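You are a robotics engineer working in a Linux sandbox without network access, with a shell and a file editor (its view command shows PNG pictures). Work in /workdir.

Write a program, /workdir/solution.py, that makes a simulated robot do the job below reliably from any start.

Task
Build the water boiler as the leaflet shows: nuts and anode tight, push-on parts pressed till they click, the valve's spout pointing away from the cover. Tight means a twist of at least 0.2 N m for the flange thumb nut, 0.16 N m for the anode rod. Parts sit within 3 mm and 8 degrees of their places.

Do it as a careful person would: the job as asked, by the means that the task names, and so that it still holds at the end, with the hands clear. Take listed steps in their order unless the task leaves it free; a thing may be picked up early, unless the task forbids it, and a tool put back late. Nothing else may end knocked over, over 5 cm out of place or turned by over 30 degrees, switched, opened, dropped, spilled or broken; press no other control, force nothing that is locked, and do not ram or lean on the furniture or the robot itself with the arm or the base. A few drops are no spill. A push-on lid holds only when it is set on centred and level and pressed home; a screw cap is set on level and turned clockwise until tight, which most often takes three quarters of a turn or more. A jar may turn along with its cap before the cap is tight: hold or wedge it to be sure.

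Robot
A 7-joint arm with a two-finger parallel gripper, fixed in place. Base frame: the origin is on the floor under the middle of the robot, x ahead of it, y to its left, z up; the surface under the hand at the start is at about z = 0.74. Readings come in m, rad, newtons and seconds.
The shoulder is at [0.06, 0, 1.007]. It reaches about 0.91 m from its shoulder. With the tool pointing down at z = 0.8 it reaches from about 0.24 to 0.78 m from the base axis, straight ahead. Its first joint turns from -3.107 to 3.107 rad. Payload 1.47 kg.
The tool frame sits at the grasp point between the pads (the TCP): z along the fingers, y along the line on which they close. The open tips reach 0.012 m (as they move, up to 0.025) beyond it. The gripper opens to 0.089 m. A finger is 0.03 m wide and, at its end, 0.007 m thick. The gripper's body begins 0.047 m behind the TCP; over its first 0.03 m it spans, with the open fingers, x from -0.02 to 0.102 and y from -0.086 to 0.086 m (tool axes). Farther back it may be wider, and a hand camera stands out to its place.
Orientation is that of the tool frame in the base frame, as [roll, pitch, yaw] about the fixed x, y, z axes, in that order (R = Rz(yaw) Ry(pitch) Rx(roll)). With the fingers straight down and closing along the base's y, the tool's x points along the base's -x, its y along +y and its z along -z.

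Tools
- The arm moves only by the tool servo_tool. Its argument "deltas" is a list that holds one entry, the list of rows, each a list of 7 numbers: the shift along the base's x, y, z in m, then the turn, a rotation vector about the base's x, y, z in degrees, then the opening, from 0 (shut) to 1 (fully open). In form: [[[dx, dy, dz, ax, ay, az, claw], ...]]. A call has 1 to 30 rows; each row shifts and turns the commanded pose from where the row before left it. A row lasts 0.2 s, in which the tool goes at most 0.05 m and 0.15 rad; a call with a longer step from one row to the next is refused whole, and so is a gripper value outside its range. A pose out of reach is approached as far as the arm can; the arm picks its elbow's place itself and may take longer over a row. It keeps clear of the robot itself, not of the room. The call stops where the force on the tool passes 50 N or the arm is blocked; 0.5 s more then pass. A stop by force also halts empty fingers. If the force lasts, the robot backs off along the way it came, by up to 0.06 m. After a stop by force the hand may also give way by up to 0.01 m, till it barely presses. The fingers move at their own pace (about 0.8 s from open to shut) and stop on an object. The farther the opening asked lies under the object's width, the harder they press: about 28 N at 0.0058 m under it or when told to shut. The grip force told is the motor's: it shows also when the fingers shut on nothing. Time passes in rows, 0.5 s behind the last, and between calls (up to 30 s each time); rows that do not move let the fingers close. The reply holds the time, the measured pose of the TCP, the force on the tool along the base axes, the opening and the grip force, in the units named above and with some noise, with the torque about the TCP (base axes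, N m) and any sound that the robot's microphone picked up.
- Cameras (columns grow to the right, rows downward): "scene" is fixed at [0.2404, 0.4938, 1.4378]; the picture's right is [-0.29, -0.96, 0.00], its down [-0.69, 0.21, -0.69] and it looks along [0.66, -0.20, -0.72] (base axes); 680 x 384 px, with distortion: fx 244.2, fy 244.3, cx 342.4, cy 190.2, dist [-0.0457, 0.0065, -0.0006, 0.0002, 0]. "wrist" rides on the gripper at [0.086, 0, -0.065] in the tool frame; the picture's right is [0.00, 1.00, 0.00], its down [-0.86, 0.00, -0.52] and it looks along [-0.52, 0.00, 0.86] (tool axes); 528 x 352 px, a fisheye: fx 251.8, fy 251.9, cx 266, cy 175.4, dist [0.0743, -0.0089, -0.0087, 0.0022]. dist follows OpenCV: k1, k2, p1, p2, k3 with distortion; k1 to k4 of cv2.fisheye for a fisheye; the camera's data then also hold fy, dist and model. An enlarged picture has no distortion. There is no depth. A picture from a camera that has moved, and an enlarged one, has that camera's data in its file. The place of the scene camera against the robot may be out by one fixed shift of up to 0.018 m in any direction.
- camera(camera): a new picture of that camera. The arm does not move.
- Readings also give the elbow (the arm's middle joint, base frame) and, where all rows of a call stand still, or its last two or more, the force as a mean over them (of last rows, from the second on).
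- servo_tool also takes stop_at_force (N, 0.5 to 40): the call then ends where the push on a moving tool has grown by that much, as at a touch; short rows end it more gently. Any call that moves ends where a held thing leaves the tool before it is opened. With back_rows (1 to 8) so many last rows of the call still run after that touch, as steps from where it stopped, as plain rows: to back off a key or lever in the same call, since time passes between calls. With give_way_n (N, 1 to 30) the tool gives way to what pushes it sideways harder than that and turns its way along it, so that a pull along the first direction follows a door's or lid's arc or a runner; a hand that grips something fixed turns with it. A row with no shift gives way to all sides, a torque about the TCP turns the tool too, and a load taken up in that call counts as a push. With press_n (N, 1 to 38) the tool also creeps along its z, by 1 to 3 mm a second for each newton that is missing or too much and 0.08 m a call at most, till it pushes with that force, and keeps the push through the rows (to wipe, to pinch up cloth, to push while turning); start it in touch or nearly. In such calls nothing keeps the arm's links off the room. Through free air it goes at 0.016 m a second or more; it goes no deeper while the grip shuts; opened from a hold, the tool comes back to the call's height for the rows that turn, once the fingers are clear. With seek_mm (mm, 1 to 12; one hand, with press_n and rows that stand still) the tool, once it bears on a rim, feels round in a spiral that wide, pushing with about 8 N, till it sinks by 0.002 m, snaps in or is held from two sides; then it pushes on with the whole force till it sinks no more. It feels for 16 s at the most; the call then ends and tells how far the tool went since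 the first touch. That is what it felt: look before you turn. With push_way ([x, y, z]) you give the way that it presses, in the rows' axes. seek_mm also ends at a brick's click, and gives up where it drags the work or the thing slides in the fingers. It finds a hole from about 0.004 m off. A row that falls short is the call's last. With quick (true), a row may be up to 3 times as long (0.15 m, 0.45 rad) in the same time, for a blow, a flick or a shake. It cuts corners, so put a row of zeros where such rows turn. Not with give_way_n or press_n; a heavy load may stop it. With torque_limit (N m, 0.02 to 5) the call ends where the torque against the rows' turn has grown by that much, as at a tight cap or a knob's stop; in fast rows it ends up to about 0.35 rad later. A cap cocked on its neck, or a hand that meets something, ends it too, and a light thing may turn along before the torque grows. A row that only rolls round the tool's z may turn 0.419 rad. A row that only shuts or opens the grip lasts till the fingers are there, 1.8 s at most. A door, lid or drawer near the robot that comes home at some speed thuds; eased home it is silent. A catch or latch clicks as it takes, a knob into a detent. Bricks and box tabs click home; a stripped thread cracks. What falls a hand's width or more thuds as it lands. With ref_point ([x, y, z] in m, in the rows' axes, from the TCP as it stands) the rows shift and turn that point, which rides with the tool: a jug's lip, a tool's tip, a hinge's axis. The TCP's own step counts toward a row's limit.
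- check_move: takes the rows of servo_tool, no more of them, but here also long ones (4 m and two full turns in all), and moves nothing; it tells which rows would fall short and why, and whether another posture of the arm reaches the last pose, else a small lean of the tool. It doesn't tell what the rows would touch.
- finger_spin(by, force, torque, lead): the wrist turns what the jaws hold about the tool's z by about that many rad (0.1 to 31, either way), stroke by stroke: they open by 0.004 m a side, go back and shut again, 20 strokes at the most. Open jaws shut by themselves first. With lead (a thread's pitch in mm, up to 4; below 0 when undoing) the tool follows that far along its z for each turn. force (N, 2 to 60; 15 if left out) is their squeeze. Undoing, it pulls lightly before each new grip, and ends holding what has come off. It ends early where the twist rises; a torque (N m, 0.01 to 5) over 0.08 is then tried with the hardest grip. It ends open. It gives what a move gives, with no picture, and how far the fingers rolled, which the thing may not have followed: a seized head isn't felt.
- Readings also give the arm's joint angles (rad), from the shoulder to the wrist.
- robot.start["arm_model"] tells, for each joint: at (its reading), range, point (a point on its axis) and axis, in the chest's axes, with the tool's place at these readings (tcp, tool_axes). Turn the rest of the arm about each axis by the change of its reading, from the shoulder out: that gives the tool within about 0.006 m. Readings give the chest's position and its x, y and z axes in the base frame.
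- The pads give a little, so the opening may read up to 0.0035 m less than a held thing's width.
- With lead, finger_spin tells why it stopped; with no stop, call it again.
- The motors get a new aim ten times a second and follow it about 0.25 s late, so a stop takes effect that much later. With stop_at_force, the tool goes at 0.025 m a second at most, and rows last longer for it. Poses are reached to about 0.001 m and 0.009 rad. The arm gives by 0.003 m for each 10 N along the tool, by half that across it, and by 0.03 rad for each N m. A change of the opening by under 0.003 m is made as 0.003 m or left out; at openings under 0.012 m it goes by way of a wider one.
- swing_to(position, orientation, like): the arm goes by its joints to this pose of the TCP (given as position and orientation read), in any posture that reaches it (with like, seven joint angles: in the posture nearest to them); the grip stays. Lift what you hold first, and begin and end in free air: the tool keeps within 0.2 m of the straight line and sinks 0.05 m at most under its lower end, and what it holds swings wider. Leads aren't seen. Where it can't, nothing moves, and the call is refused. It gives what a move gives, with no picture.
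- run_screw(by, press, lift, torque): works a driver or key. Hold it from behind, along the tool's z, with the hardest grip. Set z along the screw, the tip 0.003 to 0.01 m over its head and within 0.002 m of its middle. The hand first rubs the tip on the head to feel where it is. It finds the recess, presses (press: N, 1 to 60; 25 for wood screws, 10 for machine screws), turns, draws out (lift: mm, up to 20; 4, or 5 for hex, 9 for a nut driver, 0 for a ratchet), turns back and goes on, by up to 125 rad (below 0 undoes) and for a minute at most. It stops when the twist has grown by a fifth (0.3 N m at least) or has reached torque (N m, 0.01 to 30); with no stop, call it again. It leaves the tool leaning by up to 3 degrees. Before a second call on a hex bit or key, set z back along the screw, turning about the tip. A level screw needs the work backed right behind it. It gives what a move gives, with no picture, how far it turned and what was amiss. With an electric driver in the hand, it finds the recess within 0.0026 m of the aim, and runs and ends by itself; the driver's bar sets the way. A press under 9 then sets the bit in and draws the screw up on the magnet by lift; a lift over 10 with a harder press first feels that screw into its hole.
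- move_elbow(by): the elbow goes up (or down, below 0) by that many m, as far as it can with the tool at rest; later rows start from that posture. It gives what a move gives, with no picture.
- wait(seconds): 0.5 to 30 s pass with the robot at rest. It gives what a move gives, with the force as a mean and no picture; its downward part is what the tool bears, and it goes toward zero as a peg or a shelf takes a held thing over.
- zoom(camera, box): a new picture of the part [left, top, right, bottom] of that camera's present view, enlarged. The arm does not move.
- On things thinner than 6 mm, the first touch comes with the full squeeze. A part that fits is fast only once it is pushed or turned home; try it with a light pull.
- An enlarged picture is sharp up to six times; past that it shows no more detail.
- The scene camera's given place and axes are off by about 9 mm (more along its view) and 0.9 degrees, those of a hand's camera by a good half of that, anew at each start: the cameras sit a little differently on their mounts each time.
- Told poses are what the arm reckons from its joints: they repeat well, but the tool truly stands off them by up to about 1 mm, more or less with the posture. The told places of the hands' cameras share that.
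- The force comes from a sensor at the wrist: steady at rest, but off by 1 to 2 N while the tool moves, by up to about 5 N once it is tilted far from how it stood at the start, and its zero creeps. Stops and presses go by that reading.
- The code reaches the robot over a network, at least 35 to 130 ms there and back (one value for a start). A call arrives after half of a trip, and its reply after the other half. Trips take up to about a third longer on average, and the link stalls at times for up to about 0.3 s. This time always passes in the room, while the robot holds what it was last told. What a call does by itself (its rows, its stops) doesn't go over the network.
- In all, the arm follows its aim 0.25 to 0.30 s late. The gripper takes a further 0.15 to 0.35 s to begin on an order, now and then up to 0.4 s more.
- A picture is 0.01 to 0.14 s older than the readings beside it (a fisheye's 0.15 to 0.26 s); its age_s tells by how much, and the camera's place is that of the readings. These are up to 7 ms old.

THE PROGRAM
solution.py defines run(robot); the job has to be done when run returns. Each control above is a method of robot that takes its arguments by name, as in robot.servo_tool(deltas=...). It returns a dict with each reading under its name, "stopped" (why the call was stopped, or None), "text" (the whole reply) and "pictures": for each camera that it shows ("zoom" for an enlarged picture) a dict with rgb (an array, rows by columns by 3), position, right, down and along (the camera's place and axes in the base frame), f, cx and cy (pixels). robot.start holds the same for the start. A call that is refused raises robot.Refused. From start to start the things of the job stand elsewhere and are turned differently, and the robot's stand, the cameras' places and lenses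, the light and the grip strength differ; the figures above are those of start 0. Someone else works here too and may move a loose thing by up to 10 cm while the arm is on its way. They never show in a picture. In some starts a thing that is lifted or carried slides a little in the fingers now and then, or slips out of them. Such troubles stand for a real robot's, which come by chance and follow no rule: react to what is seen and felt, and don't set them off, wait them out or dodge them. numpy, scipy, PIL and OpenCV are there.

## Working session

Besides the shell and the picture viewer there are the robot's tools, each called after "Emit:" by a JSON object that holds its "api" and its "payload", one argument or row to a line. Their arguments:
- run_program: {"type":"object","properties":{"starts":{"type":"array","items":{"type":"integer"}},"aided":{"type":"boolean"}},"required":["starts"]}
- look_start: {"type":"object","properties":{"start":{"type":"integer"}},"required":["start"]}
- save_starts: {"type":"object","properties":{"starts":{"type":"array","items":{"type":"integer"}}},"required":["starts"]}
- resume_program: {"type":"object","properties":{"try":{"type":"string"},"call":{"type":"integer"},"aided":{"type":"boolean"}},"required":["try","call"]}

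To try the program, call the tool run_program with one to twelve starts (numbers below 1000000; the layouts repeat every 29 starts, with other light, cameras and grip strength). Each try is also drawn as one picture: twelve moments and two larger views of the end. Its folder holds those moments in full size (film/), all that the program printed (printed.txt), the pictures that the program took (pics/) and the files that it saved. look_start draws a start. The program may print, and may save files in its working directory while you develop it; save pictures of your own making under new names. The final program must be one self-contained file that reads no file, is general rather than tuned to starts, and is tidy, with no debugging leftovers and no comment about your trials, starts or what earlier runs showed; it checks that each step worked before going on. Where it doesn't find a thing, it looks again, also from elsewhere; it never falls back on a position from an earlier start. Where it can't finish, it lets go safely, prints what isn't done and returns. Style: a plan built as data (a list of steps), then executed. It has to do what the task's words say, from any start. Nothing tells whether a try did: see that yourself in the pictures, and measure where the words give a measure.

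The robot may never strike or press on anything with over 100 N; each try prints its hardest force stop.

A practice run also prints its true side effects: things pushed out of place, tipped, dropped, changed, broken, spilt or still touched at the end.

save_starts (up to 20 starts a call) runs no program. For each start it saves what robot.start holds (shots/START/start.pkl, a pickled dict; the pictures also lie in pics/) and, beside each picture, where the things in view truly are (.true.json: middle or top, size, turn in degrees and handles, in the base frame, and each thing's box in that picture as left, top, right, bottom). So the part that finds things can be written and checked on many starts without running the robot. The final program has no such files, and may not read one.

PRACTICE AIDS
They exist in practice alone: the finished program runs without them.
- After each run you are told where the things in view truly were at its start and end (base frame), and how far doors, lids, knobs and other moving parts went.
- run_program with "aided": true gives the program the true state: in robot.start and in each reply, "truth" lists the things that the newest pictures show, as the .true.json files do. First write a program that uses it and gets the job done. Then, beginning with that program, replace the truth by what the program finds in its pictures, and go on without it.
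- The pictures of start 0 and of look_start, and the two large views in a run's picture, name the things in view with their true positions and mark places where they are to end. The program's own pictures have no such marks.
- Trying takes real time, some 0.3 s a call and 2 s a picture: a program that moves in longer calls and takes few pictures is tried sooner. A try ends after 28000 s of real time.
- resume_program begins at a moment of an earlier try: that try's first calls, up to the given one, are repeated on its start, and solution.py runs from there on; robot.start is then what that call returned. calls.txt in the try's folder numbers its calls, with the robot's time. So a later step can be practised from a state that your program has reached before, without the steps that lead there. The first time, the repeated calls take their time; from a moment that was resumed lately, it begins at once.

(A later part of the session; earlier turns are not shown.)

```bash
cd /workdir && cat src/00_head.py src/10_solids.py src/20_parts.py
```

```text
"""Builds the water boiler of the leaflet with a 7-joint arm, a gripper and its wrist camera.

Things are found by their colours, measured by fitting their shapes to the edges in the
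pictures, and measured again in the fingers before they are put in their places.
Poses are 4 x 4 matrices in metres; the sizes of shapes are written in millimetres.
"""
import functools
import itertools
from dataclasses import dataclass, field

import cv2
import numpy as np
from scipy import ndimage
from scipy.spatial.transform import Rotation

MM = 0.001
DEG = np.pi / 180
UP = np.array([0.0, 0.0, 1.0])
TABLE_Z = 0.74


class Trouble(Exception):
    """A step did not go as planned."""


# ---------------------------------------------------------------- poses

def unit(v):
    v = np.asarray(v, float)
    return v / (np.linalg.norm(v, axis=-1, keepdims=True) + 1e-12)


def norm(v):
    return np.linalg.norm(v, axis=-1)


def wrap(angle):
    return (angle + np.pi) % (2 * np.pi) - np.pi


def heading(v):
    return np.arctan2(v[1], v[0])


def level(angle):
    """The level unit vector with this heading."""
    return np.array([np.cos(angle), np.sin(angle), 0.0])


def pose_of(position=(0, 0, 0), rotation=None):
    pose = np.eye(4)
    pose[:3, 3] = position
    if rotation is not None:
        pose[:3, :3] = rotation
    return pose


def shift(x=0.0, y=0.0, z=0.0):
    return pose_of((x, y, z))


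def turn(x=0.0, y=0.0, z=0.0):
    return pose_of(rotation=cv2.Rodrigues(np.array([x, y, z], float))[0])


def turn_about(point, rotation_vector):
    return shift(*point) @ turn(*rotation_vector) @ shift(*-np.asarray(point))


def inverse(pose):
    return pose_of(-pose[:3, :3].T @ pose[:3, 3], pose[:3, :3].T)


def apply(pose, points):
    return np.asarray(points) @ pose[:3, :3].T + pose[:3, 3]


def turn_between(start, end):
    """The rotation vector, in the base frame, that turns one pose into the other."""
    return Rotation.from_matrix(end[:3, :3] @ start[:3, :3].T).as_rotvec()


def angle_between(a, b):
    return np.arccos(np.clip(unit(a) @ unit(b), -1, 1))


def swing_onto(a, b):
    """The smallest rotation vector that takes direction a to direction b."""
    return unit(np.cross(a, b)) * angle_between(a, b)


def standing_at(x, y, z=TABLE_Z, yaw=0.0):
    return shift(x, y, z) @ turn(z=yaw)


# ---------------------------------------------------------------- solids

class Lathe:
    """A turned solid: an outline of (radius, height) corners, anticlockwise, swept round z."""

    def __init__(self, colour, outline, place=None):
        self.colour = colour
        self.place = np.eye(4) if place is None else place
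        self.back = inverse(self.place)
        self.corners = np.array(outline, float) * MM
        self.steps = np.roll(self.corners, -1, axis=0) - self.corners
        self.normals = unit(self.steps[:, ::-1] * [1, -1])
        self.radius = self.corners[:, 0].max()
        self.low, self.high = self.corners[:, 1].min(), self.corners[:, 1].max()

    def hit(self, eye, rays):
        """How far along each ray the solid is first met; inf where it is missed."""
        o, d = apply(self.back, eye), rays @ self.back[:3, :3].T
        first = np.full(len(d), np.inf)
        flat_dd, flat_od, flat_oo = d[:, 0] ** 2 + d[:, 1] ** 2, d[:, :2] @ o[:2], o[:2] @ o[:2]
        near = flat_od ** 2 >= flat_dd * (flat_oo - self.radius ** 2)
        flat_dd, flat_od, rise = flat_dd[near], flat_od[near], d[near, 2]
        best = first[near]
        with np.errstate(all="ignore"):
            for (r, z), (dr, dz) in zip(self.corners, self.steps):
                if abs(dz) < 1e-9:
                    t = (z - o[2]) / rise
                    along = (np.sqrt(flat_oo + 2 * t * flat_od + t * t * flat_dd) - r) / dr
                elif r > 0 or r + dr > 0:
                    r0, r1 = r + dr / dz * (o[2] - z), dr / dz * rise
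                    a, b = flat_dd - r1 * r1, flat_od - r0 * r1
                    root = np.sqrt(b * b - a * (flat_oo - r0 * r0))
                    t = (-b - np.sign(dz) * root) / a
                    along = (o[2] + t * rise - z) / dz
                else:
                    continue
                best = np.where((t > 0) & (along >= 0) & (along <= 1) & (t < best), t, best)
        first[near] = best
        return first

    def edges(self, eye, gap):
        """Points on the rims and outlines seen from eye, with their tangents and outward normals."""
        o = apply(self.back, eye)
        found = []
        outward = unit(self.normals + np.roll(self.normals, 1, axis=0))
        for (r, z), (dr, dz), (nr, nz), (out_r, out_z) in zip(self.corners, self.steps, self.normals, outward):
            if r > 0:
                a = np.linspace(0, 2 * np.pi, max(10, int(2 * np.pi * r / gap)), endpoint=False)
                c, s, one = np.cos(a), np.sin(a), np.ones_like(a)
                found.append(np.c_[r * c, r * s, z * one, -s, c, 0 * one, out_r * c, out_r * s, out_z * one])
            if nr > 0.9 and abs(dz) > 2 * gap:
                cosine = (nr * r + nz * (z - o[2])) / (nr * np.hypot(o[0], o[1]) + 1e-12)
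                if abs(cosine) < 0.95:
                    t = np.linspace(0, 1, int(abs(dz) / gap) + 2)[1:-1, None]
                    for side in (-1, 1):
                        out = level(heading(o) + side * np.arccos(cosine))
                        rest = np.r_[unit(dr * out + dz * UP), nr * out + nz * UP]
                        found.append(np.c_[(r + t * dr) * out + (z + t * dz) * UP, np.tile(rest, (len(t), 1))])
        return placed_edges(self.place, np.vstack(found))

    def distance(self, points):
        """Distance of points from the solid's enclosing cylinder, below zero inside."""
        p = apply(self.back, points)
        return outside(np.hypot(p[..., 0], p[..., 1]) - self.radius, np.maximum(self.low - p[..., 2], p[..., 2] - self.high))

    def skin(self, gap):
        rings = []
        for (r, z), (dr, dz) in zip(self.corners, self.steps):
            for t in np.arange(0, 1, gap / np.hypot(dr, dz)):
                a = np.linspace(0, 2 * np.pi, int(2 * np.pi * (r + t * dr) / gap) + 3, endpoint=False)
                rings.append(np.c_[(r + t * dr) * np.cos(a), (r + t * dr) * np.sin(a), np.full(len(a), z + t * dz)])
        return apply(self.place, np.vstack(rings))


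class Block:
    """A box between two corners whose upright edges may be rounded."""

    def __init__(self, colour, low, high, rounding=0.0, place=None):
        self.colour = colour
        low, high = np.array(low, float) * MM, np.array(high, float) * MM
        self.place = (np.eye(4) if place is None else place) @ shift(*(low + high) / 2)
        self.back = inverse(self.place)
        self.half, self.rounding = np.abs(high - low) / 2, rounding * MM
        arc = np.linspace(0, np.pi / 2, 5) if rounding else [0.0]
        self.corners = np.array([np.sign(level((k + 0.5) * np.pi / 2))[:2] * (self.half[:2] - self.rounding)
                                 + self.rounding * level(a + k * np.pi / 2)[:2] for k in range(4) for a in arc])
        self.steps = np.roll(self.corners, -1, axis=0) - self.corners
        self.normals = np.c_[unit(self.steps[:, ::-1] * [1, -1]), np.zeros(len(self.steps))]
        self.faces = np.vstack([self.normals, UP, -UP])
        self.offsets = np.r_[(self.normals[:, :2] * self.corners).sum(1), self.half[2], self.half[2]]

    def hit(self, eye, rays):
        o, d = apply(self.back, eye), rays @ self.back[:3, :3].T
        rate = d @ self.faces.T + 1e-15
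        t = (self.offsets - self.faces @ o) / rate
        enter, leave = np.where(rate < 0, t, -np.inf).max(1), np.where(rate > 0, t, np.inf).min(1)
        return np.where((enter < leave) & (enter > 0), enter, np.inf)

    def edges(self, eye, gap):
        found = []

        def line(start, step, out):
            t = np.linspace(0, 1, max(1, int(norm(step) / gap)) + 2)[1:-1, None]
            found.append(np.c_[start + t * step, np.tile(np.r_[unit(step), unit(out)], (len(t), 1))])

        for k, (corner, step) in enumerate(zip(self.corners, self.steps)):
            for side in (-1, 1):
                line(np.r_[corner, side * self.half[2]], np.r_[step, 0], self.normals[k] + side * UP)
            if not self.rounding:
                line(np.r_[corner, -self.half[2]], 2 * self.half[2] * UP, self.normals[k] + self.normals[k - 1])
        return placed_edges(self.place, np.vstack(found))

    def distance(self, points):
        p = np.abs(apply(self.back, points)) - self.half
        return outside(outside(p[..., 0] + self.rounding, p[..., 1] + self.rounding) - self.rounding, p[..., 2])

    def skin(self, gap):
        axes = [np.linspace(-h, h, int(np.ceil(2 * h / gap)) + 1) for h in self.half]
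        grid = np.stack(np.meshgrid(*axes), -1).reshape(-1, 3)
        return apply(self.place, grid[(np.abs(grid) > self.half - 1e-9).any(1)])


def outside(a, b):
    """Signed distance from the corner region where both a and b are below zero."""
    return np.hypot(np.maximum(a, 0), np.maximum(b, 0)) + np.minimum(np.maximum(a, b), 0)


def placed_edges(pose, edges):
    return np.c_[apply(pose, edges[:, :3]), edges[:, 3:6] @ pose[:3, :3].T, edges[:, 6:] @ pose[:3, :3].T]


def rod(colour, radius, low, high, place=None, bevel=(0, 0)):
    """A cylinder, bevelled at its foot and top by the two sizes of bevel."""
    foot = [(radius - bevel[0], low), (radius, low + bevel[0])] if bevel[0] else [(radius, low)]
    top = [(radius, high - bevel[1]), (radius - bevel[1], high)] if bevel[1] else [(radius, high)]
    return Lathe(colour, [(0, low), *foot, *top, (0, high)], place)


def tube(colour, bore, radius, low, high, place=None):
    return Lathe(colour, [(bore, low), (radius, low), (radius, high), (bore, high)], place)


def hole(radius, height, place=None, colour="hole"):
    """The mouth of a hole in a top face."""
    return Lathe(colour, [(0, height - 0.1), (radius, height + 0.05), (0, height + 0.05)], place)


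def at(x, y, z=0.0):
    return shift(x * MM, y * MM, z * MM)


class Shape:
    """Solids that make up one rigid thing."""

    def __init__(self, *solids):
        self.solids = solids
        self.skin = np.vstack([s.skin(max(3 * MM, 0.1 * np.ptp(s.skin(0.05), axis=0).max())) for s in solids])
        self.middle = (self.skin.min(0) + self.skin.max(0)) / 2
        self.reach = norm(self.skin - self.middle).max()

    def cast(self, pose, eye, rays):
        """For rays from eye: how far the first solid is, and its index (-1 where none is met)."""
        eye, rays = apply(inverse(pose), eye), rays @ pose[:3, :3]
        far, which = np.full(len(rays), np.inf), np.full(len(rays), -1)
        near = norm(np.cross(rays, self.middle - eye)) < self.reach * 1.02
        if near.any():
            hits = np.array([s.hit(eye, rays[near]) for s in self.solids])
            far[near] = hits.min(0)
            which[near] = np.where(np.isfinite(hits.min(0)), hits.argmin(0), -1)
        return far, which

    def edges(self, pose, eye, gap):
        eye = apply(inverse(pose), eye)
        return placed_edges(pose, np.vstack([s.edges(eye, gap) for s in self.solids]))

    def distance(self, pose, points):
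        points = apply(inverse(pose), points)
        return np.min([s.distance(points) for s in self.solids], axis=0)


# ---------------------------------------------------------------- the hand

def tip_depth(width):
    """How far the finger tips reach beyond the TCP; they swing on an arc as they close."""
    return np.sqrt(0.055 ** 2 - (width / 2 - 0.009) ** 2) - 0.0299


def hand_solids(width):
    """The fingers, knuckles, body and camera in the tool frame, at an opening."""
    half, tip = width / MM / 2, tip_depth(width) / MM
    solids = []
    for s in (-1, 1):
        solids += [Block("finger", (-16.2, s * (half - 0.2), tip - 43), (16.2, s * (half + 7.2), tip + 0.2)),
                   Block("finger", (-10, s * half, tip - 43), (10, s * (half + 14), tip - 9)),
                   Block("link", (-15, s * (half + 1), tip - 75), (15, s * (half + 21), tip - 39)),
                   Block("link", (-10, s * (half + 10), -85), (10, s * (half + 35), tip - 50)),
                   Block("link", (-9, s * 50, -90), (9, s * (half * 0.65 + 58), tip - 62))]
    return solids + [Block("body", (-20, -52, -100), (32, 52, -47)), Block("body", (-38, -52, -190), (38, 52, -100)),
                     Block("body", (-58, -19, -122), (-30, 19, -82)), Block("camera", (38, -8, -130), (80, 8, -90)),
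                     Block("camera", (72, -17, -102), (112, 17, -62))]


@functools.lru_cache(maxsize=None)
def hand_at(half_millimetres):
    solids = hand_solids(half_millimetres * MM / 2)
    skins = [s.skin((5 if s.colour == "finger" else 11) * MM) for s in solids]
    berth = [np.full(len(k), {"finger": 0.0, "link": 2.0}.get(s.colour, 6.0) * MM) for s, k in zip(solids, skins)]
    return Shape(*[s for s in solids if s.colour != "camera"]), np.vstack(skins), np.concatenate(berth)


def hand_shape(width):
    return hand_at(round(2 * width / MM))[0]


def hand_points(width):
    """Points on the hand's surface, and the extra room that each of them is given."""
    return hand_at(round(2 * width / MM))[1:]


# ---------------------------------------------------------------- the things on the table

FLANGE, ANODE_BOSS, LAMP_HOLDER, HOT_PIPE, COLD_PIPE = (-70, 0), (52, 20), (52, -60), (122, 50), (122, -50)
BOLT_SQUARE = [(-42, -42), (42, 42), (-42, 42), (42, -42)]
STUDS = [(FLANGE[0] + x, FLANGE[1] + y) for x, y in BOLT_SQUARE]

SHAPES = {
    "tank": Shape(
        Block("white", (-160, -90, 0), (160, 90, 100), 24.7), hole(20.7, 100, at(*FLANGE)),
        tube("steel", 30.9, 33.8, 100.15, 105, at(*FLANGE)),
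        tube("steel", 8.4, 13.9, 100.15, 107, at(*ANODE_BOSS)), hole(8.3, 106.8, at(*ANODE_BOSS)),
        tube("black", 7, 9.9, 100.15, 110, at(*LAMP_HOLDER)), hole(6.9, 109.8, at(*LAMP_HOLDER), "black"),
        *[rod("copper", 9.9, 100.15, 134, at(*pipe), (0, 1.6)) for pipe in (HOT_PIPE, COLD_PIPE)],
        *[rod("steel", 6.8, 100.15, 112.3, at(*stud)) for stud in STUDS],
        *[rod("steel", 3.95, 112.45, 144, at(*stud), (0, 1)) for stud in STUDS]),
    "gasket": Shape(tube("black", 21.5, 28.9, 0, 12)),
    "element": Shape(
        Block("steel", (-56, -56, 71), (56, 56, 74)), rod("copper", 17, 0, 70.8), rod("brass", 17, 74.15, 94),
        hole(3.8, 94), *[hole(4.8, 74, at(*bolt)) for bolt in BOLT_SQUARE]),
    "bush": Shape(tube("brown", 4.6, 8.95, 0, 12)),
    "nut": Shape(tube("brass", 4.2, 13.3, 0, 14)),
    "anode": Shape(rod("steel", 7.5, 0, 76, None, (1.5, 0)), rod("brass", 14.6, 76.15, 89)),
    "thermostat": Shape(rod("copper", 3, 0, 85, None, (1, 0)), rod("grey", 18.5, 85.15, 105, None, (0, 1)),
                        rod("steel", 3.7, 105.15, 137, None, (0, 0.8))),
    "anode cap": Shape(rod("green", 19, 0, 26, None, (0, 1.8))),
    "cover": Shape(Block("grey", (-63, -63, 0), (63, 63, 64)), rod("grey", 24, 64.15, 78), hole(5.6, 78)),
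    "lamp": Shape(rod("black", 5.5, 0, 10, None, (1, 0)), rod("orange", 8.8, 10.15, 25, None, (0, 3))),
    "knob": Shape(rod("black", 17, 0, 18, None, (0, 2))),
    "blue collar": Shape(tube("blue", 10.7, 18, 0, 11)),
    "red collar": Shape(tube("red", 10.7, 18, 0, 11)),
    "pipe cap": Shape(rod("white", 15.1, 0, 26, None, (0, 3))),
    "valve": Shape(rod("brass", 15, 0, 42, None, (0, 1.5)), rod("black", 10.9, 42.15, 56, None, (0, 2)),
                   rod("brass", 4.4, 14, 30, at(0, 0, 31.5) @ turn(y=90 * DEG))),
    "rack": Shape(Block("wood", (-90, -27, 0), (90, 27, 87)),
                  hole(4, 87, at(-60, 0)), hole(8.5, 87, at(6, 0)), hole(6.5, 87, at(64, 0))),
    "stand": Shape(Block("wood", (-50, -50, 0), (50, 50, 76)), hole(20, 76)),
}
```

```bash
cd /workdir && cat src/30_fit.py src/40_arm.py dev.py ex/devrun.py ex/x1.py; cat m.sh mont.py
```

```text
# ---------------------------------------------------------------- pictures and shape fitting

class Picture:
    """An enlarged (pinhole) picture of the wrist camera, with the hand as it stood."""

    def __init__(self, data, told_mount, mount, width):
        self.rgb = np.asarray(data["rgb"], np.float32)
        self.f, self.centre = data["f"], np.array([data["cx"], data["cy"]])
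        self.tool = camera_pose(data) @ inverse(told_mount)
        self.width = width
        self.smooth = np.log(cv2.GaussianBlur(self.rgb, (0, 0), 0.7) + 25)
        self.remount(mount)

    def remount(self, mount):
        self.camera = self.tool @ mount
        self.eye = self.camera[:3, 3]

    def project(self, points):
        p = (np.asarray(points) - self.eye) @ self.camera[:3, :3]
        return p[..., :2] / np.maximum(p[..., 2:], 1e-3) * self.f + self.centre

    def rays(self, pixels):
        flat = (np.asarray(pixels, float) - self.centre) / self.f
        return unit(np.concatenate([flat, np.ones_like(flat[..., :1])], -1) @ self.camera[:3, :3].T)

    def on_plane(self, pixels, z):
        rays = self.rays(pixels)
        return self.eye + rays * ((z - self.eye[2]) / np.minimum(rays[..., 2:], -1e-3))

    def holds(self, pixels, margin=2):
        size = np.array(self.rgb.shape[1::-1])
        return ((pixels > margin) & (pixels < size - 1 - margin)).all(-1)

    def pixel_size(self, point):
        return max((point - self.eye) @ self.camera[:3, 2], 0.03) / self.f

    def sees(self, points, others=()):
        """Which points lie in the picture and are hidden neither by the hand nor by the others."""
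        far, rays = norm(points - self.eye), unit(points - self.eye)
        seen = self.holds(self.project(points))
        for shape, pose in [(hand_shape(self.width), self.tool), *others]:
            seen[seen] = shape.cast(pose, self.eye, rays[seen])[0] > far[seen]
        return seen


def camera_pose(data):
    axes = np.column_stack([data["right"], data["down"], data["along"]])
    return pose_of(data["position"], Rotation.from_matrix(axes).as_matrix())


def sample(image, pixels):
    pixels = np.asarray(pixels, np.float32)
    return cv2.remap(image, pixels[..., 0], pixels[..., 1], cv2.INTER_LINEAR, borderMode=cv2.BORDER_REPLICATE)


class Outline:
    """The visible edges of a posed shape in one picture, and the contrast found across them."""

    STEP = 0.5

    def __init__(self, picture, shape, pose, span, others=(), count=500):
        middle = apply(pose, shape.middle)
        size = picture.pixel_size(middle)
        edges = shape.edges(pose, picture.eye, max(3 * size, shape.reach / 60))
        self.index = np.flatnonzero(picture.sees(edges[:, :3] + 0.12 * MM * edges[:, 6:], [(shape, pose), *others]))
        self.index = self.index[::len(self.index) // count + 1]
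        edges = edges[self.index]
        self.points, self.pixels = edges[:, :3], picture.project(edges[:, :3])
        along = unit(picture.project(edges[:, :3] + 0.1 * MM * edges[:, 3:6]) - self.pixels)
        self.across = along[:, ::-1] * [1, -1]
        self.offsets = np.arange(-span, span + self.STEP / 2, self.STEP)
        self.contrast = np.zeros((len(edges), len(self.offsets)))
        self.border = np.zeros(len(edges), bool)
        local = (self.points - picture.eye) @ picture.camera[:3, :3]
        slope = np.c_[self.across, -(self.across * local[:, :2]).sum(1) / local[:, 2]] * picture.f / local[:, 2:]
        self.slope = slope @ picture.camera[:3, :3].T
        if not len(edges):
            return
        steps = np.r_[self.offsets[0] - self.STEP, self.offsets, self.offsets[-1] + self.STEP]
        line = self.pixels[:, None] + steps[:, None] * self.across[:, None]
        profile = sum(sample(picture.smooth, line + k * along[:, None]) for k in (-1.3, 0, 1.3)) / 3
        self.contrast = norm(profile[:, 2:] - profile[:, :-2]) * picture.holds(line[:, 1:-1], 1)
        colours = np.array([s.colour for s in shape.solids] + [""])
        sides = [colours[shape.cast(pose, picture.eye, picture.rays(self.pixels + k * self.across))[1]] for k in (-1.5, 1.5)]
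        self.border = sides[0] != sides[1]
        self.weight = np.where(self.border, 1.0, 0.3)

    def motion(self, frame):
        """Pixels that each edge moves across itself per shift along and turn about the frame's axes."""
        return np.c_[self.slope @ frame[:3, :3], np.cross(self.points - frame[:3, 3], self.slope) @ frame[:3, :3]]

    def strength(self):
        return self.contrast ** 2 / (self.contrast ** 2 + 0.06 ** 2)

    def nearest(self, spread):
        """Offset and strength of the best edge near each point."""
        c = self.contrast
        peak = (c[:, 1:-1] >= c[:, :-2]) & (c[:, 1:-1] > c[:, 2:])
        worth = peak * np.sqrt(c[:, 1:-1]) * np.exp(-0.5 * (self.offsets[1:-1] / spread) ** 2)
        rows, best = np.arange(len(c)), worth.argmax(1) + 1
        before, top, after = c[rows, best - 1], c[rows, best], c[rows, best + 1]
        fine = np.clip(0.5 * (after - before) / np.maximum(2 * top - before - after, 1e-6), -0.5, 0.5)
        return self.offsets[best] + fine * self.STEP, self.strength()[rows, best] * (worth.max(1) > 0)


def moved(pose, frame, step):
    """The pose after a shift along and a turn about the axes of frame."""
    return frame @ shift(*step[:3]) @ turn(*step[3:]) @ inverse(frame) @ pose


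def fit_shape(pictures, shape, pose, play, axes=None, others=(), pivot=None):
    """Moves a pose till the shape's edges lie on the edges in the pictures.

    play holds how far the pose may be out: three shifts in mm and three turns in degrees, along and
    about axes. Returns the pose and the share of the shape's borders that the pictures bear out.
    """
    play = np.array(play, float) * np.repeat([MM, DEG], 3)
    pivot = shape.middle if pivot is None else pivot
    chance = np.random.default_rng(0)
    total = np.zeros(6)

    def outlines(span):
        frame = pose_of(apply(pose, pivot), None if axes is None else axes[:3, :3])
        found = [Outline(p, shape, pose, span, others) for p in pictures]
        return frame, [o for o in found if len(o.points) > 3]

    frame, found = outlines(1)
    if not found:
        return pose, 0.0
    blur = max(np.sqrt(np.mean((o.motion(frame) * play) ** 2, 0).sum()) for o in found)
    share = 1.0
    while blur * share > 1.0:
        frame, found = outlines(min(np.ceil(2.2 * blur * share), 60))
        steps = chance.uniform(-1.6, 1.6, (700, 6)) * play * share
        steps[0] = 0
        worth = -0.004 * (((total + steps) / (play + 1e-9)) ** 2).sum(1) * sum(o.weight.sum() for o in found)
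        for o in found:
            wide = max(1.0, 0.22 * blur * share) / o.STEP
            strength = ndimage.maximum_filter1d(np.sqrt(o.strength() * np.minimum(o.contrast / 0.2, 1)), int(wide) | 1, 1)
            strength = ndimage.gaussian_filter1d(strength, wide / 2, 1, mode="constant")
            columns = np.clip((steps @ o.motion(frame).T - o.offsets[0]) / o.STEP + 0.5, 0, len(o.offsets) - 1).astype(int)
            worth += strength[np.arange(len(o.points)), columns] @ o.weight
        step = steps[worth.argmax()]
        pose, total, share = moved(pose, frame, step), total + step, share * 0.5
    for spread in (2.5, 1.8, 1.3, 1.0):
        frame, found = outlines(5)
        normal, pull = np.eye(6), -total / (play + 1e-12)
        for o in found:
            offset, strength = o.nearest(spread)
            weight = o.weight * strength / (1 + (offset / spread) ** 2) ** 2
            motion = o.motion(frame) * play
            normal += motion.T @ (motion * weight[:, None])
            pull += motion.T @ (offset * weight)
        step = np.linalg.solve(normal, pull) * play
        pose, total = moved(pose, frame, step), total + step
    borne = [((np.abs(o.nearest(1.0)[0]) < 1.5) * o.nearest(1.0)[1])[o.border] for o in outlines(4)[1]]
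    borne = np.concatenate([np.zeros(3), *borne])
    return pose, float(borne.mean())


# ---------------------------------------------------------------- the arm

FULL_OPENING = 0.0887


def hand_down(yaw, lean=0.0):
    """The tool pointing down with its camera toward yaw; lean swings the fingers to the camera's side."""
    return turn(z=yaw) @ turn(x=np.pi) @ turn(y=lean)


class Kinematics:
    """The arm's joints, kept with the elbow up in the upright plane through the wrist."""

    def __init__(self, start):
        model, chest = start["arm_model"], np.array(start["chest position"])
        self.reading, self.limits = np.array(model["at"]), np.array(model["range"])
        self.points, self.axes = np.array(model["point"]) + chest, unit(model["axis"])
        self.tool = pose_of(np.array(model["tcp"]) + chest, Rotation.from_matrix(np.array(model["tool_axes"]).T).as_matrix())
        self.shoulder = self.points[0]

    def forward(self, joints):
        """The tool's pose, and a point and the axis of each joint."""
        turns = Rotation.from_rotvec(self.axes * (joints - self.reading)[:, None]).as_matrix()
        rotation, offset, points, axes = np.eye(3), np.zeros(3), np.empty((7, 3)), np.empty((7, 3))
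        for k in range(7):
            points[k], axes[k] = rotation @ self.points[k] + offset, rotation @ self.axes[k]
            rotation = rotation @ turns[k]
            offset = points[k] - rotation @ self.points[k]
        return pose_of(offset, rotation) @ self.tool, points, axes

    def solve(self, pose, near=None, spare_roll=0.1):
        """Joint angles that reach the pose with some room to their limits, or None."""
        behind = apply(pose, [0, 0, -0.247]) - self.shoulder
        if not 0.13 < norm(behind) < 0.73:
            return None
        if near is None:
            joints = np.array([heading(behind), 0.1, 0, 1.5, 0, 1.3, 0])
            joints[6] = heading(self.forward(joints)[0][:3, :3].T @ pose[:3, 0])
        else:
            joints = np.array(near, float) * [1, 1, 0, 1, 1, 1, 1]
        for _ in range(25):
            reached, points, axes = self.forward(joints)
            miss = np.r_[pose[:3, 3] - reached[:3, 3], 0.3 * turn_between(reached, pose)]
            if norm(miss) < 1e-4:
                break
            jacobian = np.vstack([np.cross(axes, reached[:3, 3] - points).T, 0.3 * axes.T]) * [1, 1, 0, 1, 1, 1, 1]
            step = jacobian.T @ np.linalg.solve(jacobian @ jacobian.T + 1e-4 * np.eye(6), miss)
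            joints += step * min(1, 0.5 / np.abs(step).max())
        else:
            return None
        if near is None:
            joints[6] = wrap(joints[6])
        room = np.minimum(joints - self.limits[:, 0], self.limits[:, 1] - joints)
        sound = room.min() > 0.05 and room[6] > spare_roll and joints[3] > 0.58 and joints[5] > 0.2 and abs(joints[4]) < 2
        return joints if sound else None


class Arm:
    """The robot's controls, with a record of where the tool is and where it is aimed."""

    def __init__(self, robot):
        self.robot, self.kinematics = robot, Kinematics(robot.start)
        self.lens = robot.start["pictures"]["wrist"]
        self.heard = ""
        self.note(robot.start)
        self.aim, self.doubt = self.pose, 1.0
        self.opening = min(self.width, FULL_OPENING)
        self.told_mount = self.mount = inverse(self.pose) @ camera_pose(self.lens)

    def note(self, reply):
        self.reply, self.stopped = reply, reply["stopped"]
        self.pose = pose_of(reply["position"], Rotation.from_euler("xyz", reply["orientation"]).as_matrix())
        self.joints, self.width = np.array(reply["joint angles"]), reply["gripper_width"]
        self.force, self.torque = np.array(reply["force"]), np.array(reply["wrist_torque"])
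        self.heard += reply["text"]

    def call(self, control, **arguments):
        self.note(getattr(self.robot, control)(**arguments))

    def lose_aim(self):
        """After a touch the robot has set its own aim; take the reading till free moves tell better."""
        self.aim, self.doubt = self.pose, 4.0

    def rows(self, rows, **options):
        claw = float(np.clip(self.opening / FULL_OPENING, 0, 1))
        self.call("servo_tool", deltas=[[[*map(float, row), claw] for row in rows]], **options)

    def line(self, goal, step=0.025, rest=1, free=True, **options):
        """Moves the tool straight to the goal; returns False if it was stopped on the way."""
        way, rotation = goal[:3, 3] - self.aim[:3, 3], turn_between(self.aim, goal)
        count = int(max(1, np.ceil(norm(way) / step), np.ceil(norm(rotation) / 0.12)))
        rows = [np.r_[way, rotation / DEG] / count] * count + [np.zeros(6)] * rest
        for first in range(0, len(rows), 30):
            self.rows(rows[first:first + 30], **options)
            if self.stopped:
                self.lose_aim()
                return False
        self.aim = goal
        if free and self.doubt:
            share = self.doubt / (self.doubt + 1)
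            self.aim = pose_of(goal[:3, 3] + share * (self.pose[:3, 3] - goal[:3, 3]),
                               (turn(*share * turn_between(goal, self.pose)) @ goal)[:3, :3])
            self.doubt = share
        return True

    def swing(self, goal, joints):
        """Goes by the joints to the goal; returns False if that was refused or stopped."""
        angles = Rotation.from_matrix(goal[:3, :3]).as_euler("xyz")
        try:
            self.call("swing_to", position=goal[:3, 3].tolist(), orientation=angles.tolist(), like=joints.tolist())
        except self.robot.Refused:
            return False
        self.aim, self.doubt = goal, 0.0
        if self.stopped or norm(self.pose[:3, 3] - goal[:3, 3]) > 3 * MM:
            self.lose_aim()
        return not self.stopped

    def fingers(self, opening):
        self.opening = float(np.clip(opening, 0, FULL_OPENING))
        self.rows([np.zeros(6)])

    def look(self, points):
        """An enlarged picture of the wrist camera that holds these points."""
        local = apply(inverse(self.pose @ self.mount), points)
        local[:, 2] = np.maximum(local[:, 2], 0.01)
        lens = self.lens
        matrix = np.array([[lens["f"], 0, lens["cx"]], [0, lens["fy"], lens["cy"]], [0, 0, 1]])
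        pixels = cv2.fisheye.projectPoints(local[None], np.zeros(3), np.zeros(3), matrix, np.array(lens["dist"], float))[0][0]
        size = np.array(lens["rgb"].shape[1::-1])
        half = np.minimum(np.maximum(np.ptp(pixels, axis=0) / 2, 45), size / 2)
        centre = np.clip((pixels.min(0) + pixels.max(0)) / 2, half, size - half)
        return self.enlarge([*(centre - half), *(centre + half)])

    def enlarge(self, box):
        reply = self.robot.zoom(camera="wrist", box=[float(side) for side in box])
        return Picture(reply["pictures"]["zoom"], self.told_mount, self.mount, self.width)


def ball(centre, radius):
    """Points that stand for a ball."""
    ways = unit([w for w in itertools.product((-1, 0, 1), repeat=3) if any(w)])
    return centre + radius * ways


import sys,glob,json,pickle,os,time
_src=''.join(open(f).read() for f in sorted(glob.glob('/workdir/src/*.py')))
open('/workdir/_all.py','w').write(_src)
sys.path.insert(0,'/workdir')
from _all import *
from mont import mont
np.set_printoptions(precision=4,suppress=True,linewidth=170)
def raw(f):
    d=json.load(open(f.replace('.png','.json'))); d['rgb']=cv2.imread(f)[...,::-1].copy(); return d
def zooms(run): return sorted(glob.glob(f'/workdir/runs/{run}*/pics/*_zoom.png'),key=lambda f:int(os.path.basename(f).split('_')[0]))
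TOLD=None
def told_of(run):
    d=json.load(open(glob.glob(f'/workdir/runs/{run}*/pics/000_wrist.json')[0])); return d
NOM=pose_of((.0871,.0001,-.0648),Rotation.from_matrix(np.array([[0,1,0],[-.856,0,-.517],[-.517,0,.856]]).T).as_matrix())
def load(f,mount=NOM,w=.0887): return Picture(raw(f),NOM,mount,w)
def draw(p,items,scale=1,others=()):
    im=cv2.resize(p.rgb[...,::-1].astype('u1'),None,fx=scale,fy=scale,interpolation=cv2.INTER_CUBIC)
    for sh,po in items:
        o=Outline(p,sh,po,1,others,count=3000)
        for u,b in zip(o.pixels,o.border): cv2.circle(im,tuple(int(v) for v in ((u+.5)*scale-.5)*16),8,(0,255,0) if b else (255,0,255),-1,cv2.LINE_AA,4)
    return im
def fit_dims(make,dims,fixed,obs,poses,posefree,mount,fitmount,spreads=(5,4,3,2,1.5,1.2,1,1),sig=1.5,told=NOM):
    """obs: list of (picture, pose index); posefree: 6 plays in mm/deg (base axes)"""
    names=[k for k in dims if k not in fixed]; dims=dict(dims); d0=dict(dims); poses=list(poses); nd=len(names); n=nd+6*len(poses)+6
    play=np.r_[[sig]*nd,np.tile(np.array(posefree)*np.repeat([MM,DEG],3),len(poses)),np.repeat([10*MM,1*DEG],3)*fitmount]
    for spread in spreads:
        sh=make(**dims); alt=[make(**{**dims,k:dims[k]+1e-4}) for k in names]; H=np.eye(n); g=np.zeros(n); g[:nd]=[(d0[k]-dims[k])/sig for k in names]; ss=[]
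        for p,i in obs:
            p.remount(mount); o=Outline(p,sh,poses[i],int(2*spread+2),count=1500)
            if len(o.points)<5: continue
            gap=max(3*p.pixel_size(apply(poses[i],sh.middle)),sh.reach/60); E=sh.edges(poses[i],p.eye,gap); J=np.zeros((len(o.points),n))
            for j,a in enumerate(alt):
                E2=a.edges(poses[i],p.eye,gap)
                if E2.shape==E.shape: J[:,j]=((E2[o.index,:3]-E[o.index,:3])*o.slope).sum(1)/1e-4
            J[:,nd+6*i:nd+6*i+6]=o.motion(pose_of(poses[i][:3,3])); J[:,-6:]=-o.motion(p.camera); J*=play
            off,st=o.nearest(spread); w=o.weight*st/(1+(off/spread)**2)**2; H+=J.T@(J*w[:,None]); g+=J.T@(off*w); ss.append(np.sqrt((w*off**2).sum()/w.sum()))
        s=np.linalg.solve(H,g)*play
        for j,k in enumerate(names): dims[k]+=s[j]
        for i in range(len(poses)): poses[i]=moved(poses[i],pose_of(poses[i][:3,3]),s[nd+6*i:nd+6*i+6])
        mount=mount@shift(*s[-6:-3])@turn(*s[-3:])
    for p,i in obs: p.remount(mount)
    print({k:round(float(v),2) for k,v in dims.items()},'rms',np.round(ss,2))
    return dims,poses,mount


# ======== dev helpers
import pickle, time, os
class Spy:
    "wraps the robot, counts calls, logs"
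    def __init__(s, robot, n=0, start=None):
        s.r=robot; s.n=n; s.start=start or robot.start; s.Refused=robot.Refused; s.truth=robot.start.get('truth',[]); s.verbose=False
    def __getattr__(s,name):
        def f(**k):
            try: r=getattr(s.r,name)(**k)
            except s.Refused as e:
                s.n+=1; print(f'  [{s.n}] {name} REFUSED {e}'); raise
            s.n+=1
            if 'truth' in r: s.truth=r['truth']
            known=('time','position','orientation','force','wrist_torque','gripper_width','finger_force','joint angles','elbow','joints allow','chest')
            extra=[l for l in r['text'].split('\n') if not l.startswith(known)]
            if name not in('zoom','camera','check_move') and (s.verbose or extra or r['stopped']):
                print(f'  [{s.n}] {name}',{a:b for a,b in k.items() if a not in('deltas','like','position','orientation')},'t',r['time'],'p',r['position'],'f',r['force'],'tq',r['wrist_torque'],'w',r['gripper_width'],r['finger_force'],'|',' / '.join(extra),'' if not r['stopped'] or any(r['stopped'] in l for l in extra) else r['stopped'])
            return r
        return f
np.set_printoptions(precision=4,suppress=True,linewidth=200)
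MOUNT0=None
def setup(robot):
    st=pickle.load(open('/workdir/shots/0/start.pkl','rb'))
    R=Spy(robot,0,st); a=Arm(R); a.mount=pickle.load(open('/workdir/mount0.pkl','rb'))
    a.told_mount=pose_of((.0871,.0001,-.0648),Rotation.from_matrix(np.array([[0,1,0],[-.856,0,-.517],[-.517,0,.856]]).T).as_matrix())
    a.note(robot.start); a.lose_aim(); a.opening=a.width
    return R,a
T0=standing_at(.505,.0508,.74,-1.5907)
def sw(a,pose):
    q=a.kinematics.solve(pose); assert q is not None,('ik',pose[:3,3]); assert a.swing(pose,q)
def up(a,z=1.03): a.line(shift(z=max(0,z-a.aim[2,3]))@a.aim)
def tr(R,name,near): 
    l=[t for t in R.truth if name in t['name']]
    if l: t=min(l,key=lambda t:norm(np.array(t['centre'])-near)); print('   truth',t['name'],t['centre'],t['size'],t['yaw'],t['tilt'],t['foot_top_z'])
def pick(R,a,name,pose,yaw,r,ztip,lean=0,squeeze=.008,play=(3,3,1,0,0,0)):
    sh=SHAPES[name]; w=2*r*MM
    g=lambda P: shift(*apply(P,[0,0,ztip*MM]))@hand_down(yaw,lean)@shift(z=-tip_depth(w))
    pre=g(pose)@shift(z=-.06); a.fingers(w+.016); sw(a,shift(z=max(0,.97-pre[2,3]))@pre); a.line(pre)
    p=a.look(ball(apply(pose,sh.middle),sh.reach*1.1+.005)); pose,q=fit_shape([p],sh,pose,play); print(name,'seen',pose[:3,3],q)
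    G=g(pose); a.line(G@shift(z=-.025),rest=0); a.line(G,stop_at_force=8); a.fingers(w-squeeze); print('   width',a.width,a.reply['finger_force'],a.force)
    grip=inverse(a.pose)@pose; a.line(shift(z=.01)@a.aim,.005); up(a); return grip
def inhand(R,a,name,grip,play=(2,1,2,1,3,0),extra=()):
    sh=SHAPES[name]; P=a.pose@grip; p=a.look(np.vstack([ball(apply(P,sh.middle),sh.reach*1.05+.003),*extra])); P,q=fit_shape([p],sh,p.tool@grip,play,p.tool); g=inverse(p.tool)@P
    print('   in hand d',(g[:3,3]-grip[:3,3])/MM,turn_between(grip,g)/DEG,round(q,2),'pic',R.n); return g,p
def over(R,a,name,grip,xy,z,yaw,others=(),lift=.025,fixed=None):
    "hover with the part's foot at z (mm, tank frame)+lift; returns tank, grip and the tool pose as a function of foot height"
    def tool(T,grip,z):
        t=hand_down(yaw); ax=(t@grip)[:3,2]; t=turn(*swing_onto(ax,UP))@t
        if fixed is not None: t=turn(z=wrap(heading(T[:3,0])-heading((t@grip)[:3,0])+fixed/2)%fixed-fixed/2)@t
        return shift(*(apply(T,np.array([*xy,z])*MM)-(t@grip)[:3,3]))@t
    h=shift(z=lift)@tool(T0,grip,z); sw(a,shift(z=max(0,1.03-h[2,3]))@h); a.line(h)
    grip,p=inhand(R,a,name,grip,extra=[ball(apply(T0,np.array([*xy,110])*MM),.04)])
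    T,q=fit_shape([p],SHAPES['tank'],T0,[1.5,1.5,1,.1,.1,.2],None,[(SHAPES[name],p.tool@grip),*others],np.array([*xy,110])*MM); print('   tank',(apply(T,np.array([*xy,110])*MM)-apply(T0,np.array([*xy,110])*MM))/MM,round(q,2))
    a.line(shift(z=.003)@tool(T,grip,z)); return T,grip,lambda z:tool(T,grip,z)
def foot(a,T,grip): return (inverse(T)@a.pose@grip)[:3,3]/MM
def feel(a,T,grip,tool,z,force=6):
    a.line(tool(z),.005,0,False,stop_at_force=force); print('   foot',foot(a,T,grip).round(1),'f',a.force)
def inspect(R,a,name,T,xy,z,others=(),play=(1.5,1.5,4,2,2,0)):
    sh=SHAPES[name]; P=T@at(*xy,z); p=a.look(ball(apply(P,sh.middle),sh.reach+.02)); P,q=fit_shape([p],sh,P,play,None,[(SHAPES['tank'],T),*others]); print('   after',name,(inverse(T)@P)[:3,3]/MM,P[:3,2],round(q,2),'pic',R.n); tr(R,name.split()[-1],P[:3,3]); return P
def run(robot):
    R,a=setup(robot); R.verbose=False
    g=pick(R,a,'gasket',standing_at(.679,-.133),89*DEG,29,6,squeeze=.003)
    T,g,tool=over(R,a,'gasket',g,FLANGE,106,89*DEG); feel(a,T,g,tool,96); a.fingers(.066); a.line(shift(z=.05)@a.aim); inspect(R,a,'gasket',T,FLANGE,100); up(a)
    g=pick(R,a,'element',standing_at(.356,-.414,.746,-85*DEG),5*DEG,17,77,play=(3,3,1,0,0,2)); up(a,1.06)
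    s=R.start['pictures']['scene']; X=np.array([s['right'],s['down'],s['along']])@(a.pose[:3,3]-[0,0,.05]-s['position']); 
    T,g,tool=over(R,a,'element',g,FLANGE,150,-1*DEG,fixed=np.pi/2)
    X=np.array([s['right'],s['down'],s['along']])@(a.pose[:3,3]-[0,0,.07]-s['position']); u=X[:2]/X[2]*s['f']+[s['cx'],s['cy']]; R.zoom(camera='scene',box=[float(v) for v in(u[0]-55,u[1]-35,u[0]+55,u[1]+35)])
    feel(a,T,g,tool,35,10); a.fingers(.05); a.line(shift(z=.05)@a.aim); E=inspect(R,a,'element',T,FLANGE,41); up(a)
    o=[(SHAPES['element'],E)]
    g=pick(R,a,'bush',standing_at(.309,.188),40*DEG,9,2.5)
    T,g,tool=over(R,a,'bush',g,STUDS[0],145,-46*DEG,o); feel(a,T,g,tool,110); a.fingers(.028); a.line(shift(z=.05)@a.aim); inspect(R,a,'bush',T,STUDS[0],116,o); up(a)
    g=pick(R,a,'nut',standing_at(.354,-.178),-30*DEG,13.3,3)
    T,g,tool=over(R,a,'nut',g,STUDS[0],145,-46*DEG,o); feel(a,T,g,tool,125); R.verbose=True
    a.call('finger_spin',by=6.3,lead=1.25,torque=.3); print(a.reply['text']); print('   foot',foot(a,T,g)); a.lose_aim(); a.opening=a.width
    inspect(R,a,'nut',T,STUDS[0],foot(a,T,g)[2],o)
    print('calls',R.n)
#!/bin/bash
# m.sh run cols scale first last : montage of zoom pictures by order of taking -> v/a.png
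rm -f v/a.png; F=$(ls runs/$1*/pics/*_zoom.png | sort -V | sed -n "$4,$5p"); python3 mont.py v/a.png $2 $3 $F
import sys,cv2,numpy as np
def mont(files,out,cols=2,scale=1.0,labels=True):
    ims=[cv2.imread(f) if isinstance(f,str) else f for f in files]
    ims=[cv2.resize(i,None,fx=scale,fy=scale,interpolation=cv2.INTER_CUBIC if scale>1 else cv2.INTER_AREA) for i in ims]
    h=max(i.shape[0] for i in ims); w=max(i.shape[1] for i in ims)
    rows=(len(ims)+cols-1)//cols
    M=np.zeros((rows*h,cols*w,3),np.uint8)
    for k,i in enumerate(ims):
        r,c=divmod(k,cols); M[r*h:r*h+i.shape[0],c*w:c*w+i.shape[1]]=i
        if labels and isinstance(files[k],str): cv2.putText(M,files[k][-28:],(c*w+3,r*h+12),0,0.4,(0,255,255),1)
    cv2.imwrite(out,M)
if __name__=='__main__':
    mont(sys.argv[4:],sys.argv[1],int(sys.argv[2]),float(sys.argv[3]))
```

```bash
cd /workdir && cat runs/009_start0/printed.txt | cut -c1-420; ls -R runs | head -80; ls shots/0 shots/0/pics pics start0/pics
```

```text
  [1] servo_tool {} t 1.2 p [0.4416, -0.1391, 1.0553] f [0.1, 0.0, 0.0] tq [0.0, 0.03, 0.0] w 0.0739 0.0 | mean force: [0.11, -0.08, -0.06] 
gasket seen [ 0.6781 -0.1327  0.7383] 0.8117074176532634
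  [7] servo_tool {} t 13.4 p [0.6776, -0.133, 0.7658] f [0.0, -0.1, 0.2] tq [0.01, -0.01, 0.0] w 0.0557 0.5 | mean force: [0.07, -0.05, 0.38] 
   width 0.0557 0.5 [ 0.  -0.1  0.2]
   in hand d [-0.6377 -0.5648 -0.2233] [ 0.3744 -1.4389 -0.0047] 0.09 pic 12
   tank [ 0.0509 -0.1111 -0.1337] 0.62
  [14] servo_tool {'stop_at_force': 6} t 24.5 p [0.5063, 0.1203, 0.8673] f [-0.4, 0.0, 0.9] tq [-0.04, 0.02, -0.01] w 0.0553 0.3 | stopped in row 3: the force on the tool changed by as much as was asked; the commanded pose now lies on the row's line, as far along as the tool got 
   foot [-69.8   0.  100.1] f [-0.4  0.   0.9]
  [15] servo_tool {} t 25.7 p [0.5063, 0.1202, 0.8673] f [0.0, 0.4, -0.1] tq [-0.06, -0.01, -0.01] w 0.0659 0.0 | mean force: [-0.04, 0.36, 0.16] 
   after gasket [-72.7481  -0.8905  97.7196] [-0.0113  0.0389  0.9992] 0.65 pic 17
   truth flange gasket [0.678, -0.133, 0.746] [0.058, 0.058, 0.012] -87.0 0 [0.74, 0.752]
  [19] servo_tool {} t 30.6 p [0.5059, 0.1201, 1.0303] f [-0.1, -0.1, 0.0] tq [0.02, -0.01, 0.0] w 0.05 0.1 | mean force: [-0.11, -0.01, 0.09] 
element seen [ 0.3554 -0.4132  0.7433] 0.8587222668145208
  [25] servo_tool {} t 39.0 p [0.3552, -0.4129, 0.8448] f [0.2, -0.2, 0.2] tq [-0.12, -0.01, -0.06] w 0.034 28.4 | mean force: [-0.06, 0.0, 0.71] 
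   width 0.034 28.4 [ 0.2 -0.2  0.2]
   in hand d [-2.2637  2.5265  3.0776] [-1.7885 -3.5369  0.0441] 0.54 pic 31
   tank [ 0.1053 -0.1824 -0.0085] 0.88
  [34] servo_tool {'stop_at_force': 10} t 53.4 p [0.5026, 0.1209, 0.9206] f [0.2, 0.0, -4.3] tq [0.0, 0.02, 0.0] w 0.034 28.3 | stopped in row 19: the force on the tool changed by as much as was asked; the commanded pose now lies on the row's line, as far along as the tool got 
   foot [-70.2   0.6  76.1] f [ 0.2  0.  -4.3]
  [35] servo_tool {} t 54.8 p [0.5018, 0.1201, 0.9206] f [0.0, 0.0, -0.2] tq [0.0, 0.0, -0.01] w 0.0496 0.1 | mean force: [-0.15, 0.3, -1.24] 
   after element [-69.661    0.0992  39.322 ] [-0.0563  0.0051  0.9984] 0.19 pic 37
   truth heating element [0.505, 0.121, 0.863] [0.112, 0.112, 0.094] -94.0 0 [0.815, 0.91]
  [39] servo_tool {} t 59.1 p [0.5022, 0.1201, 1.0301] f [0.3, 0.0, 0.1] tq [0.01, 0.04, 0.0] w 0.0336 0.1 | mean force: [0.33, -0.05, 0.1] 
bush seen [0.3089 0.1883 0.7387] 0.8203480729489778
  [45] servo_tool {} t 67.2 p [0.3083, 0.1883, 0.7666] f [-0.1, 0.3, 0.3] tq [-0.04, -0.01, -0.01] w 0.0181 21.5 | mean force: [-0.11, 0.31, 0.19] 
   width 0.0181 21.5 [-0.1  0.3  0.3]
   in hand d [-2.1412 -0.9313  1.5836] [ 0.0638 -1.7274  0.0237] 0.93 pic 50
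   tank [ 0.0681 -0.6401  0.2695] 0.52
  [52] servo_tool {'stop_at_force': 6} t 77.9 p [0.4655, 0.1618, 0.9146] f [-0.7, 0.0, 0.8] tq [0.0, -0.07, 0.01] w 0.0181 21.8 | stopped in row 3: the force on the tool changed by as much as was asked; the commanded pose now lies on the row's line, as far along as the tool got 
   foot [-111.7  -42.   144.8] f [-0.7  0.   0.8]
  [53] servo_tool {} t 79.1 p [0.4655, 0.1618, 0.9146] f [-0.5, 0.0, 0.4] tq [0.0, -0.08, 0.0] w 0.0279 0.0 | mean force: [-0.53, 0.03, 0.47] 
   after bush [-111.7561  -43.6916  117.0977] [-0.0206  0.0039  0.9998] 0.12 pic 55
   truth insulating bush [0.467, 0.161, 0.894] [0.018, 0.018, 0.012] 162.0 0 [0.888, 0.9]
  [57] servo_tool {} t 83.4 p [0.4657, 0.1621, 1.0298] f [-0.6, 0.1, 0.3] tq [-0.02, -0.08, 0.0] w 0.0431 0.0 | mean force: [-0.5, 0.09, 0.35] 
nut seen [ 0.3528 -0.1777  0.7381] 0.6976927886315589
  [63] servo_tool {} t 92.8 p [0.3527, -0.1778, 0.7661] f [-0.2, -0.2, 0.5] tq [0.01, -0.01, -0.01] w 0.0268 27.3 | mean force: [0.03, 0.18, 0.39] 
   width 0.0268 27.3 [-0.2 -0.2  0.5]
  [65] servo_tool {} t 96.3 p [0.3526, -0.1773, 0.9522] f [-0.1, 0.1, -0.4] tq [0.0, 0.0, -0.01] w 0.0156 0.1 | heard: thud / stopped in row 8: the held thing left the tool; the commanded pose is now the measured one 
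   in hand d [0.5183 0.7667 0.2348] [-0.2042 -2.6178  0.0326] 0.21 pic 68
   tank [-0.1735 -0.2202 -0.2839] 0.56
  [70] servo_tool {'stop_at_force': 6} t 104.1 p [0.4654, 0.166, 0.9251] f [0.2, -0.3, 1.5] tq [0.01, 0.03, -0.01] w 0.0188 0.1 | stopped in row 2: the force on the tool changed by as much as was asked; the commanded pose now lies on the row's line, as far along as the tool got 
   foot [-112.9  -40.6  157.2] f [ 0.2 -0.3  1.5]
  [71] finger_spin {'by': 6.3, 'lead': 1.25, 'torque': 0.3} t 106.8 p [0.4643, 0.1651, 0.925] f [-0.3, 0.2, 0.0] tq [-0.02, -0.05, 0.0] w 0.0 22.7 | mean force: [-0.41, 0.25, 0.07] / fingers rolled: 0.0 / strokes: 0 / stopped: the jaws are shut, and hold nothing 
time: 106.8
position: [0.4643, 0.1651, 0.925]
orientation: [-3.138, -0.044, -0.801]
force: [-0.3, 0.2, 0.0]
mean force: [-0.41, 0.25, 0.07]
wrist_torque: [-0.02, -0.05, 0.0]
gripper_width: 0.0
finger_force: 22.7
joint angles: [0.349, -0.073, 0.056, 2.255, -0.044, 0.941, 1.23]
elbow: [0.0879, 0.013, 1.3032]
chest position: [-0.0, -0.0001, 1.007]
chest axes: [[1.0, 0.0, 0.0], [0.0, 1.0, 0.0], [0.0, 0.0, 1.0]]
fingers rolled: 0.0
strokes: 0
stopped: the jaws are shut, and hold nothing
   foot [-112.0838  -41.9186  157.131 ]
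   after nut [-110.0726  -44.0123  160.125 ] [0.0054 0.0158 0.9999] 0.04 pic 72
   truth flange thumb nut [0.298, -0.116, 0.747] [0.027, 0.027, 0.014] 12.0 0 [0.74, 0.754]
calls 72
runs:
002_start1
004_start0
005_start0
006_start0
007_start0
008_start0
009_start0

runs/002_start1:
pics

runs/002_start1/pics:
000_scene.png
000_wrist.png

runs/004_start0:
calls.txt
film.png
printed.txt
solution.py

runs/005_start0:
calls.txt
film.png
printed.txt
solution.py

runs/006_start0:
calls.txt
film.png
printed.txt
solution.py

runs/007_start0:
calls.txt
film.png
printed.txt
solution.py

runs/008_start0:
calls.txt
film.png
hand.pkl
printed.txt
solution.py

runs/009_start0:
calls.txt
film.png
printed.txt
solution.py
pics:

shots/0:
pics
start.pkl

shots/0/pics:
000_scene.json
000_scene.png
000_scene.true.json
000_wrist.json
000_wrist.png
000_wrist.true.json

start0/pics:
000_scene.json
000_scene.png
000_wrist.json
000_wrist.png
```

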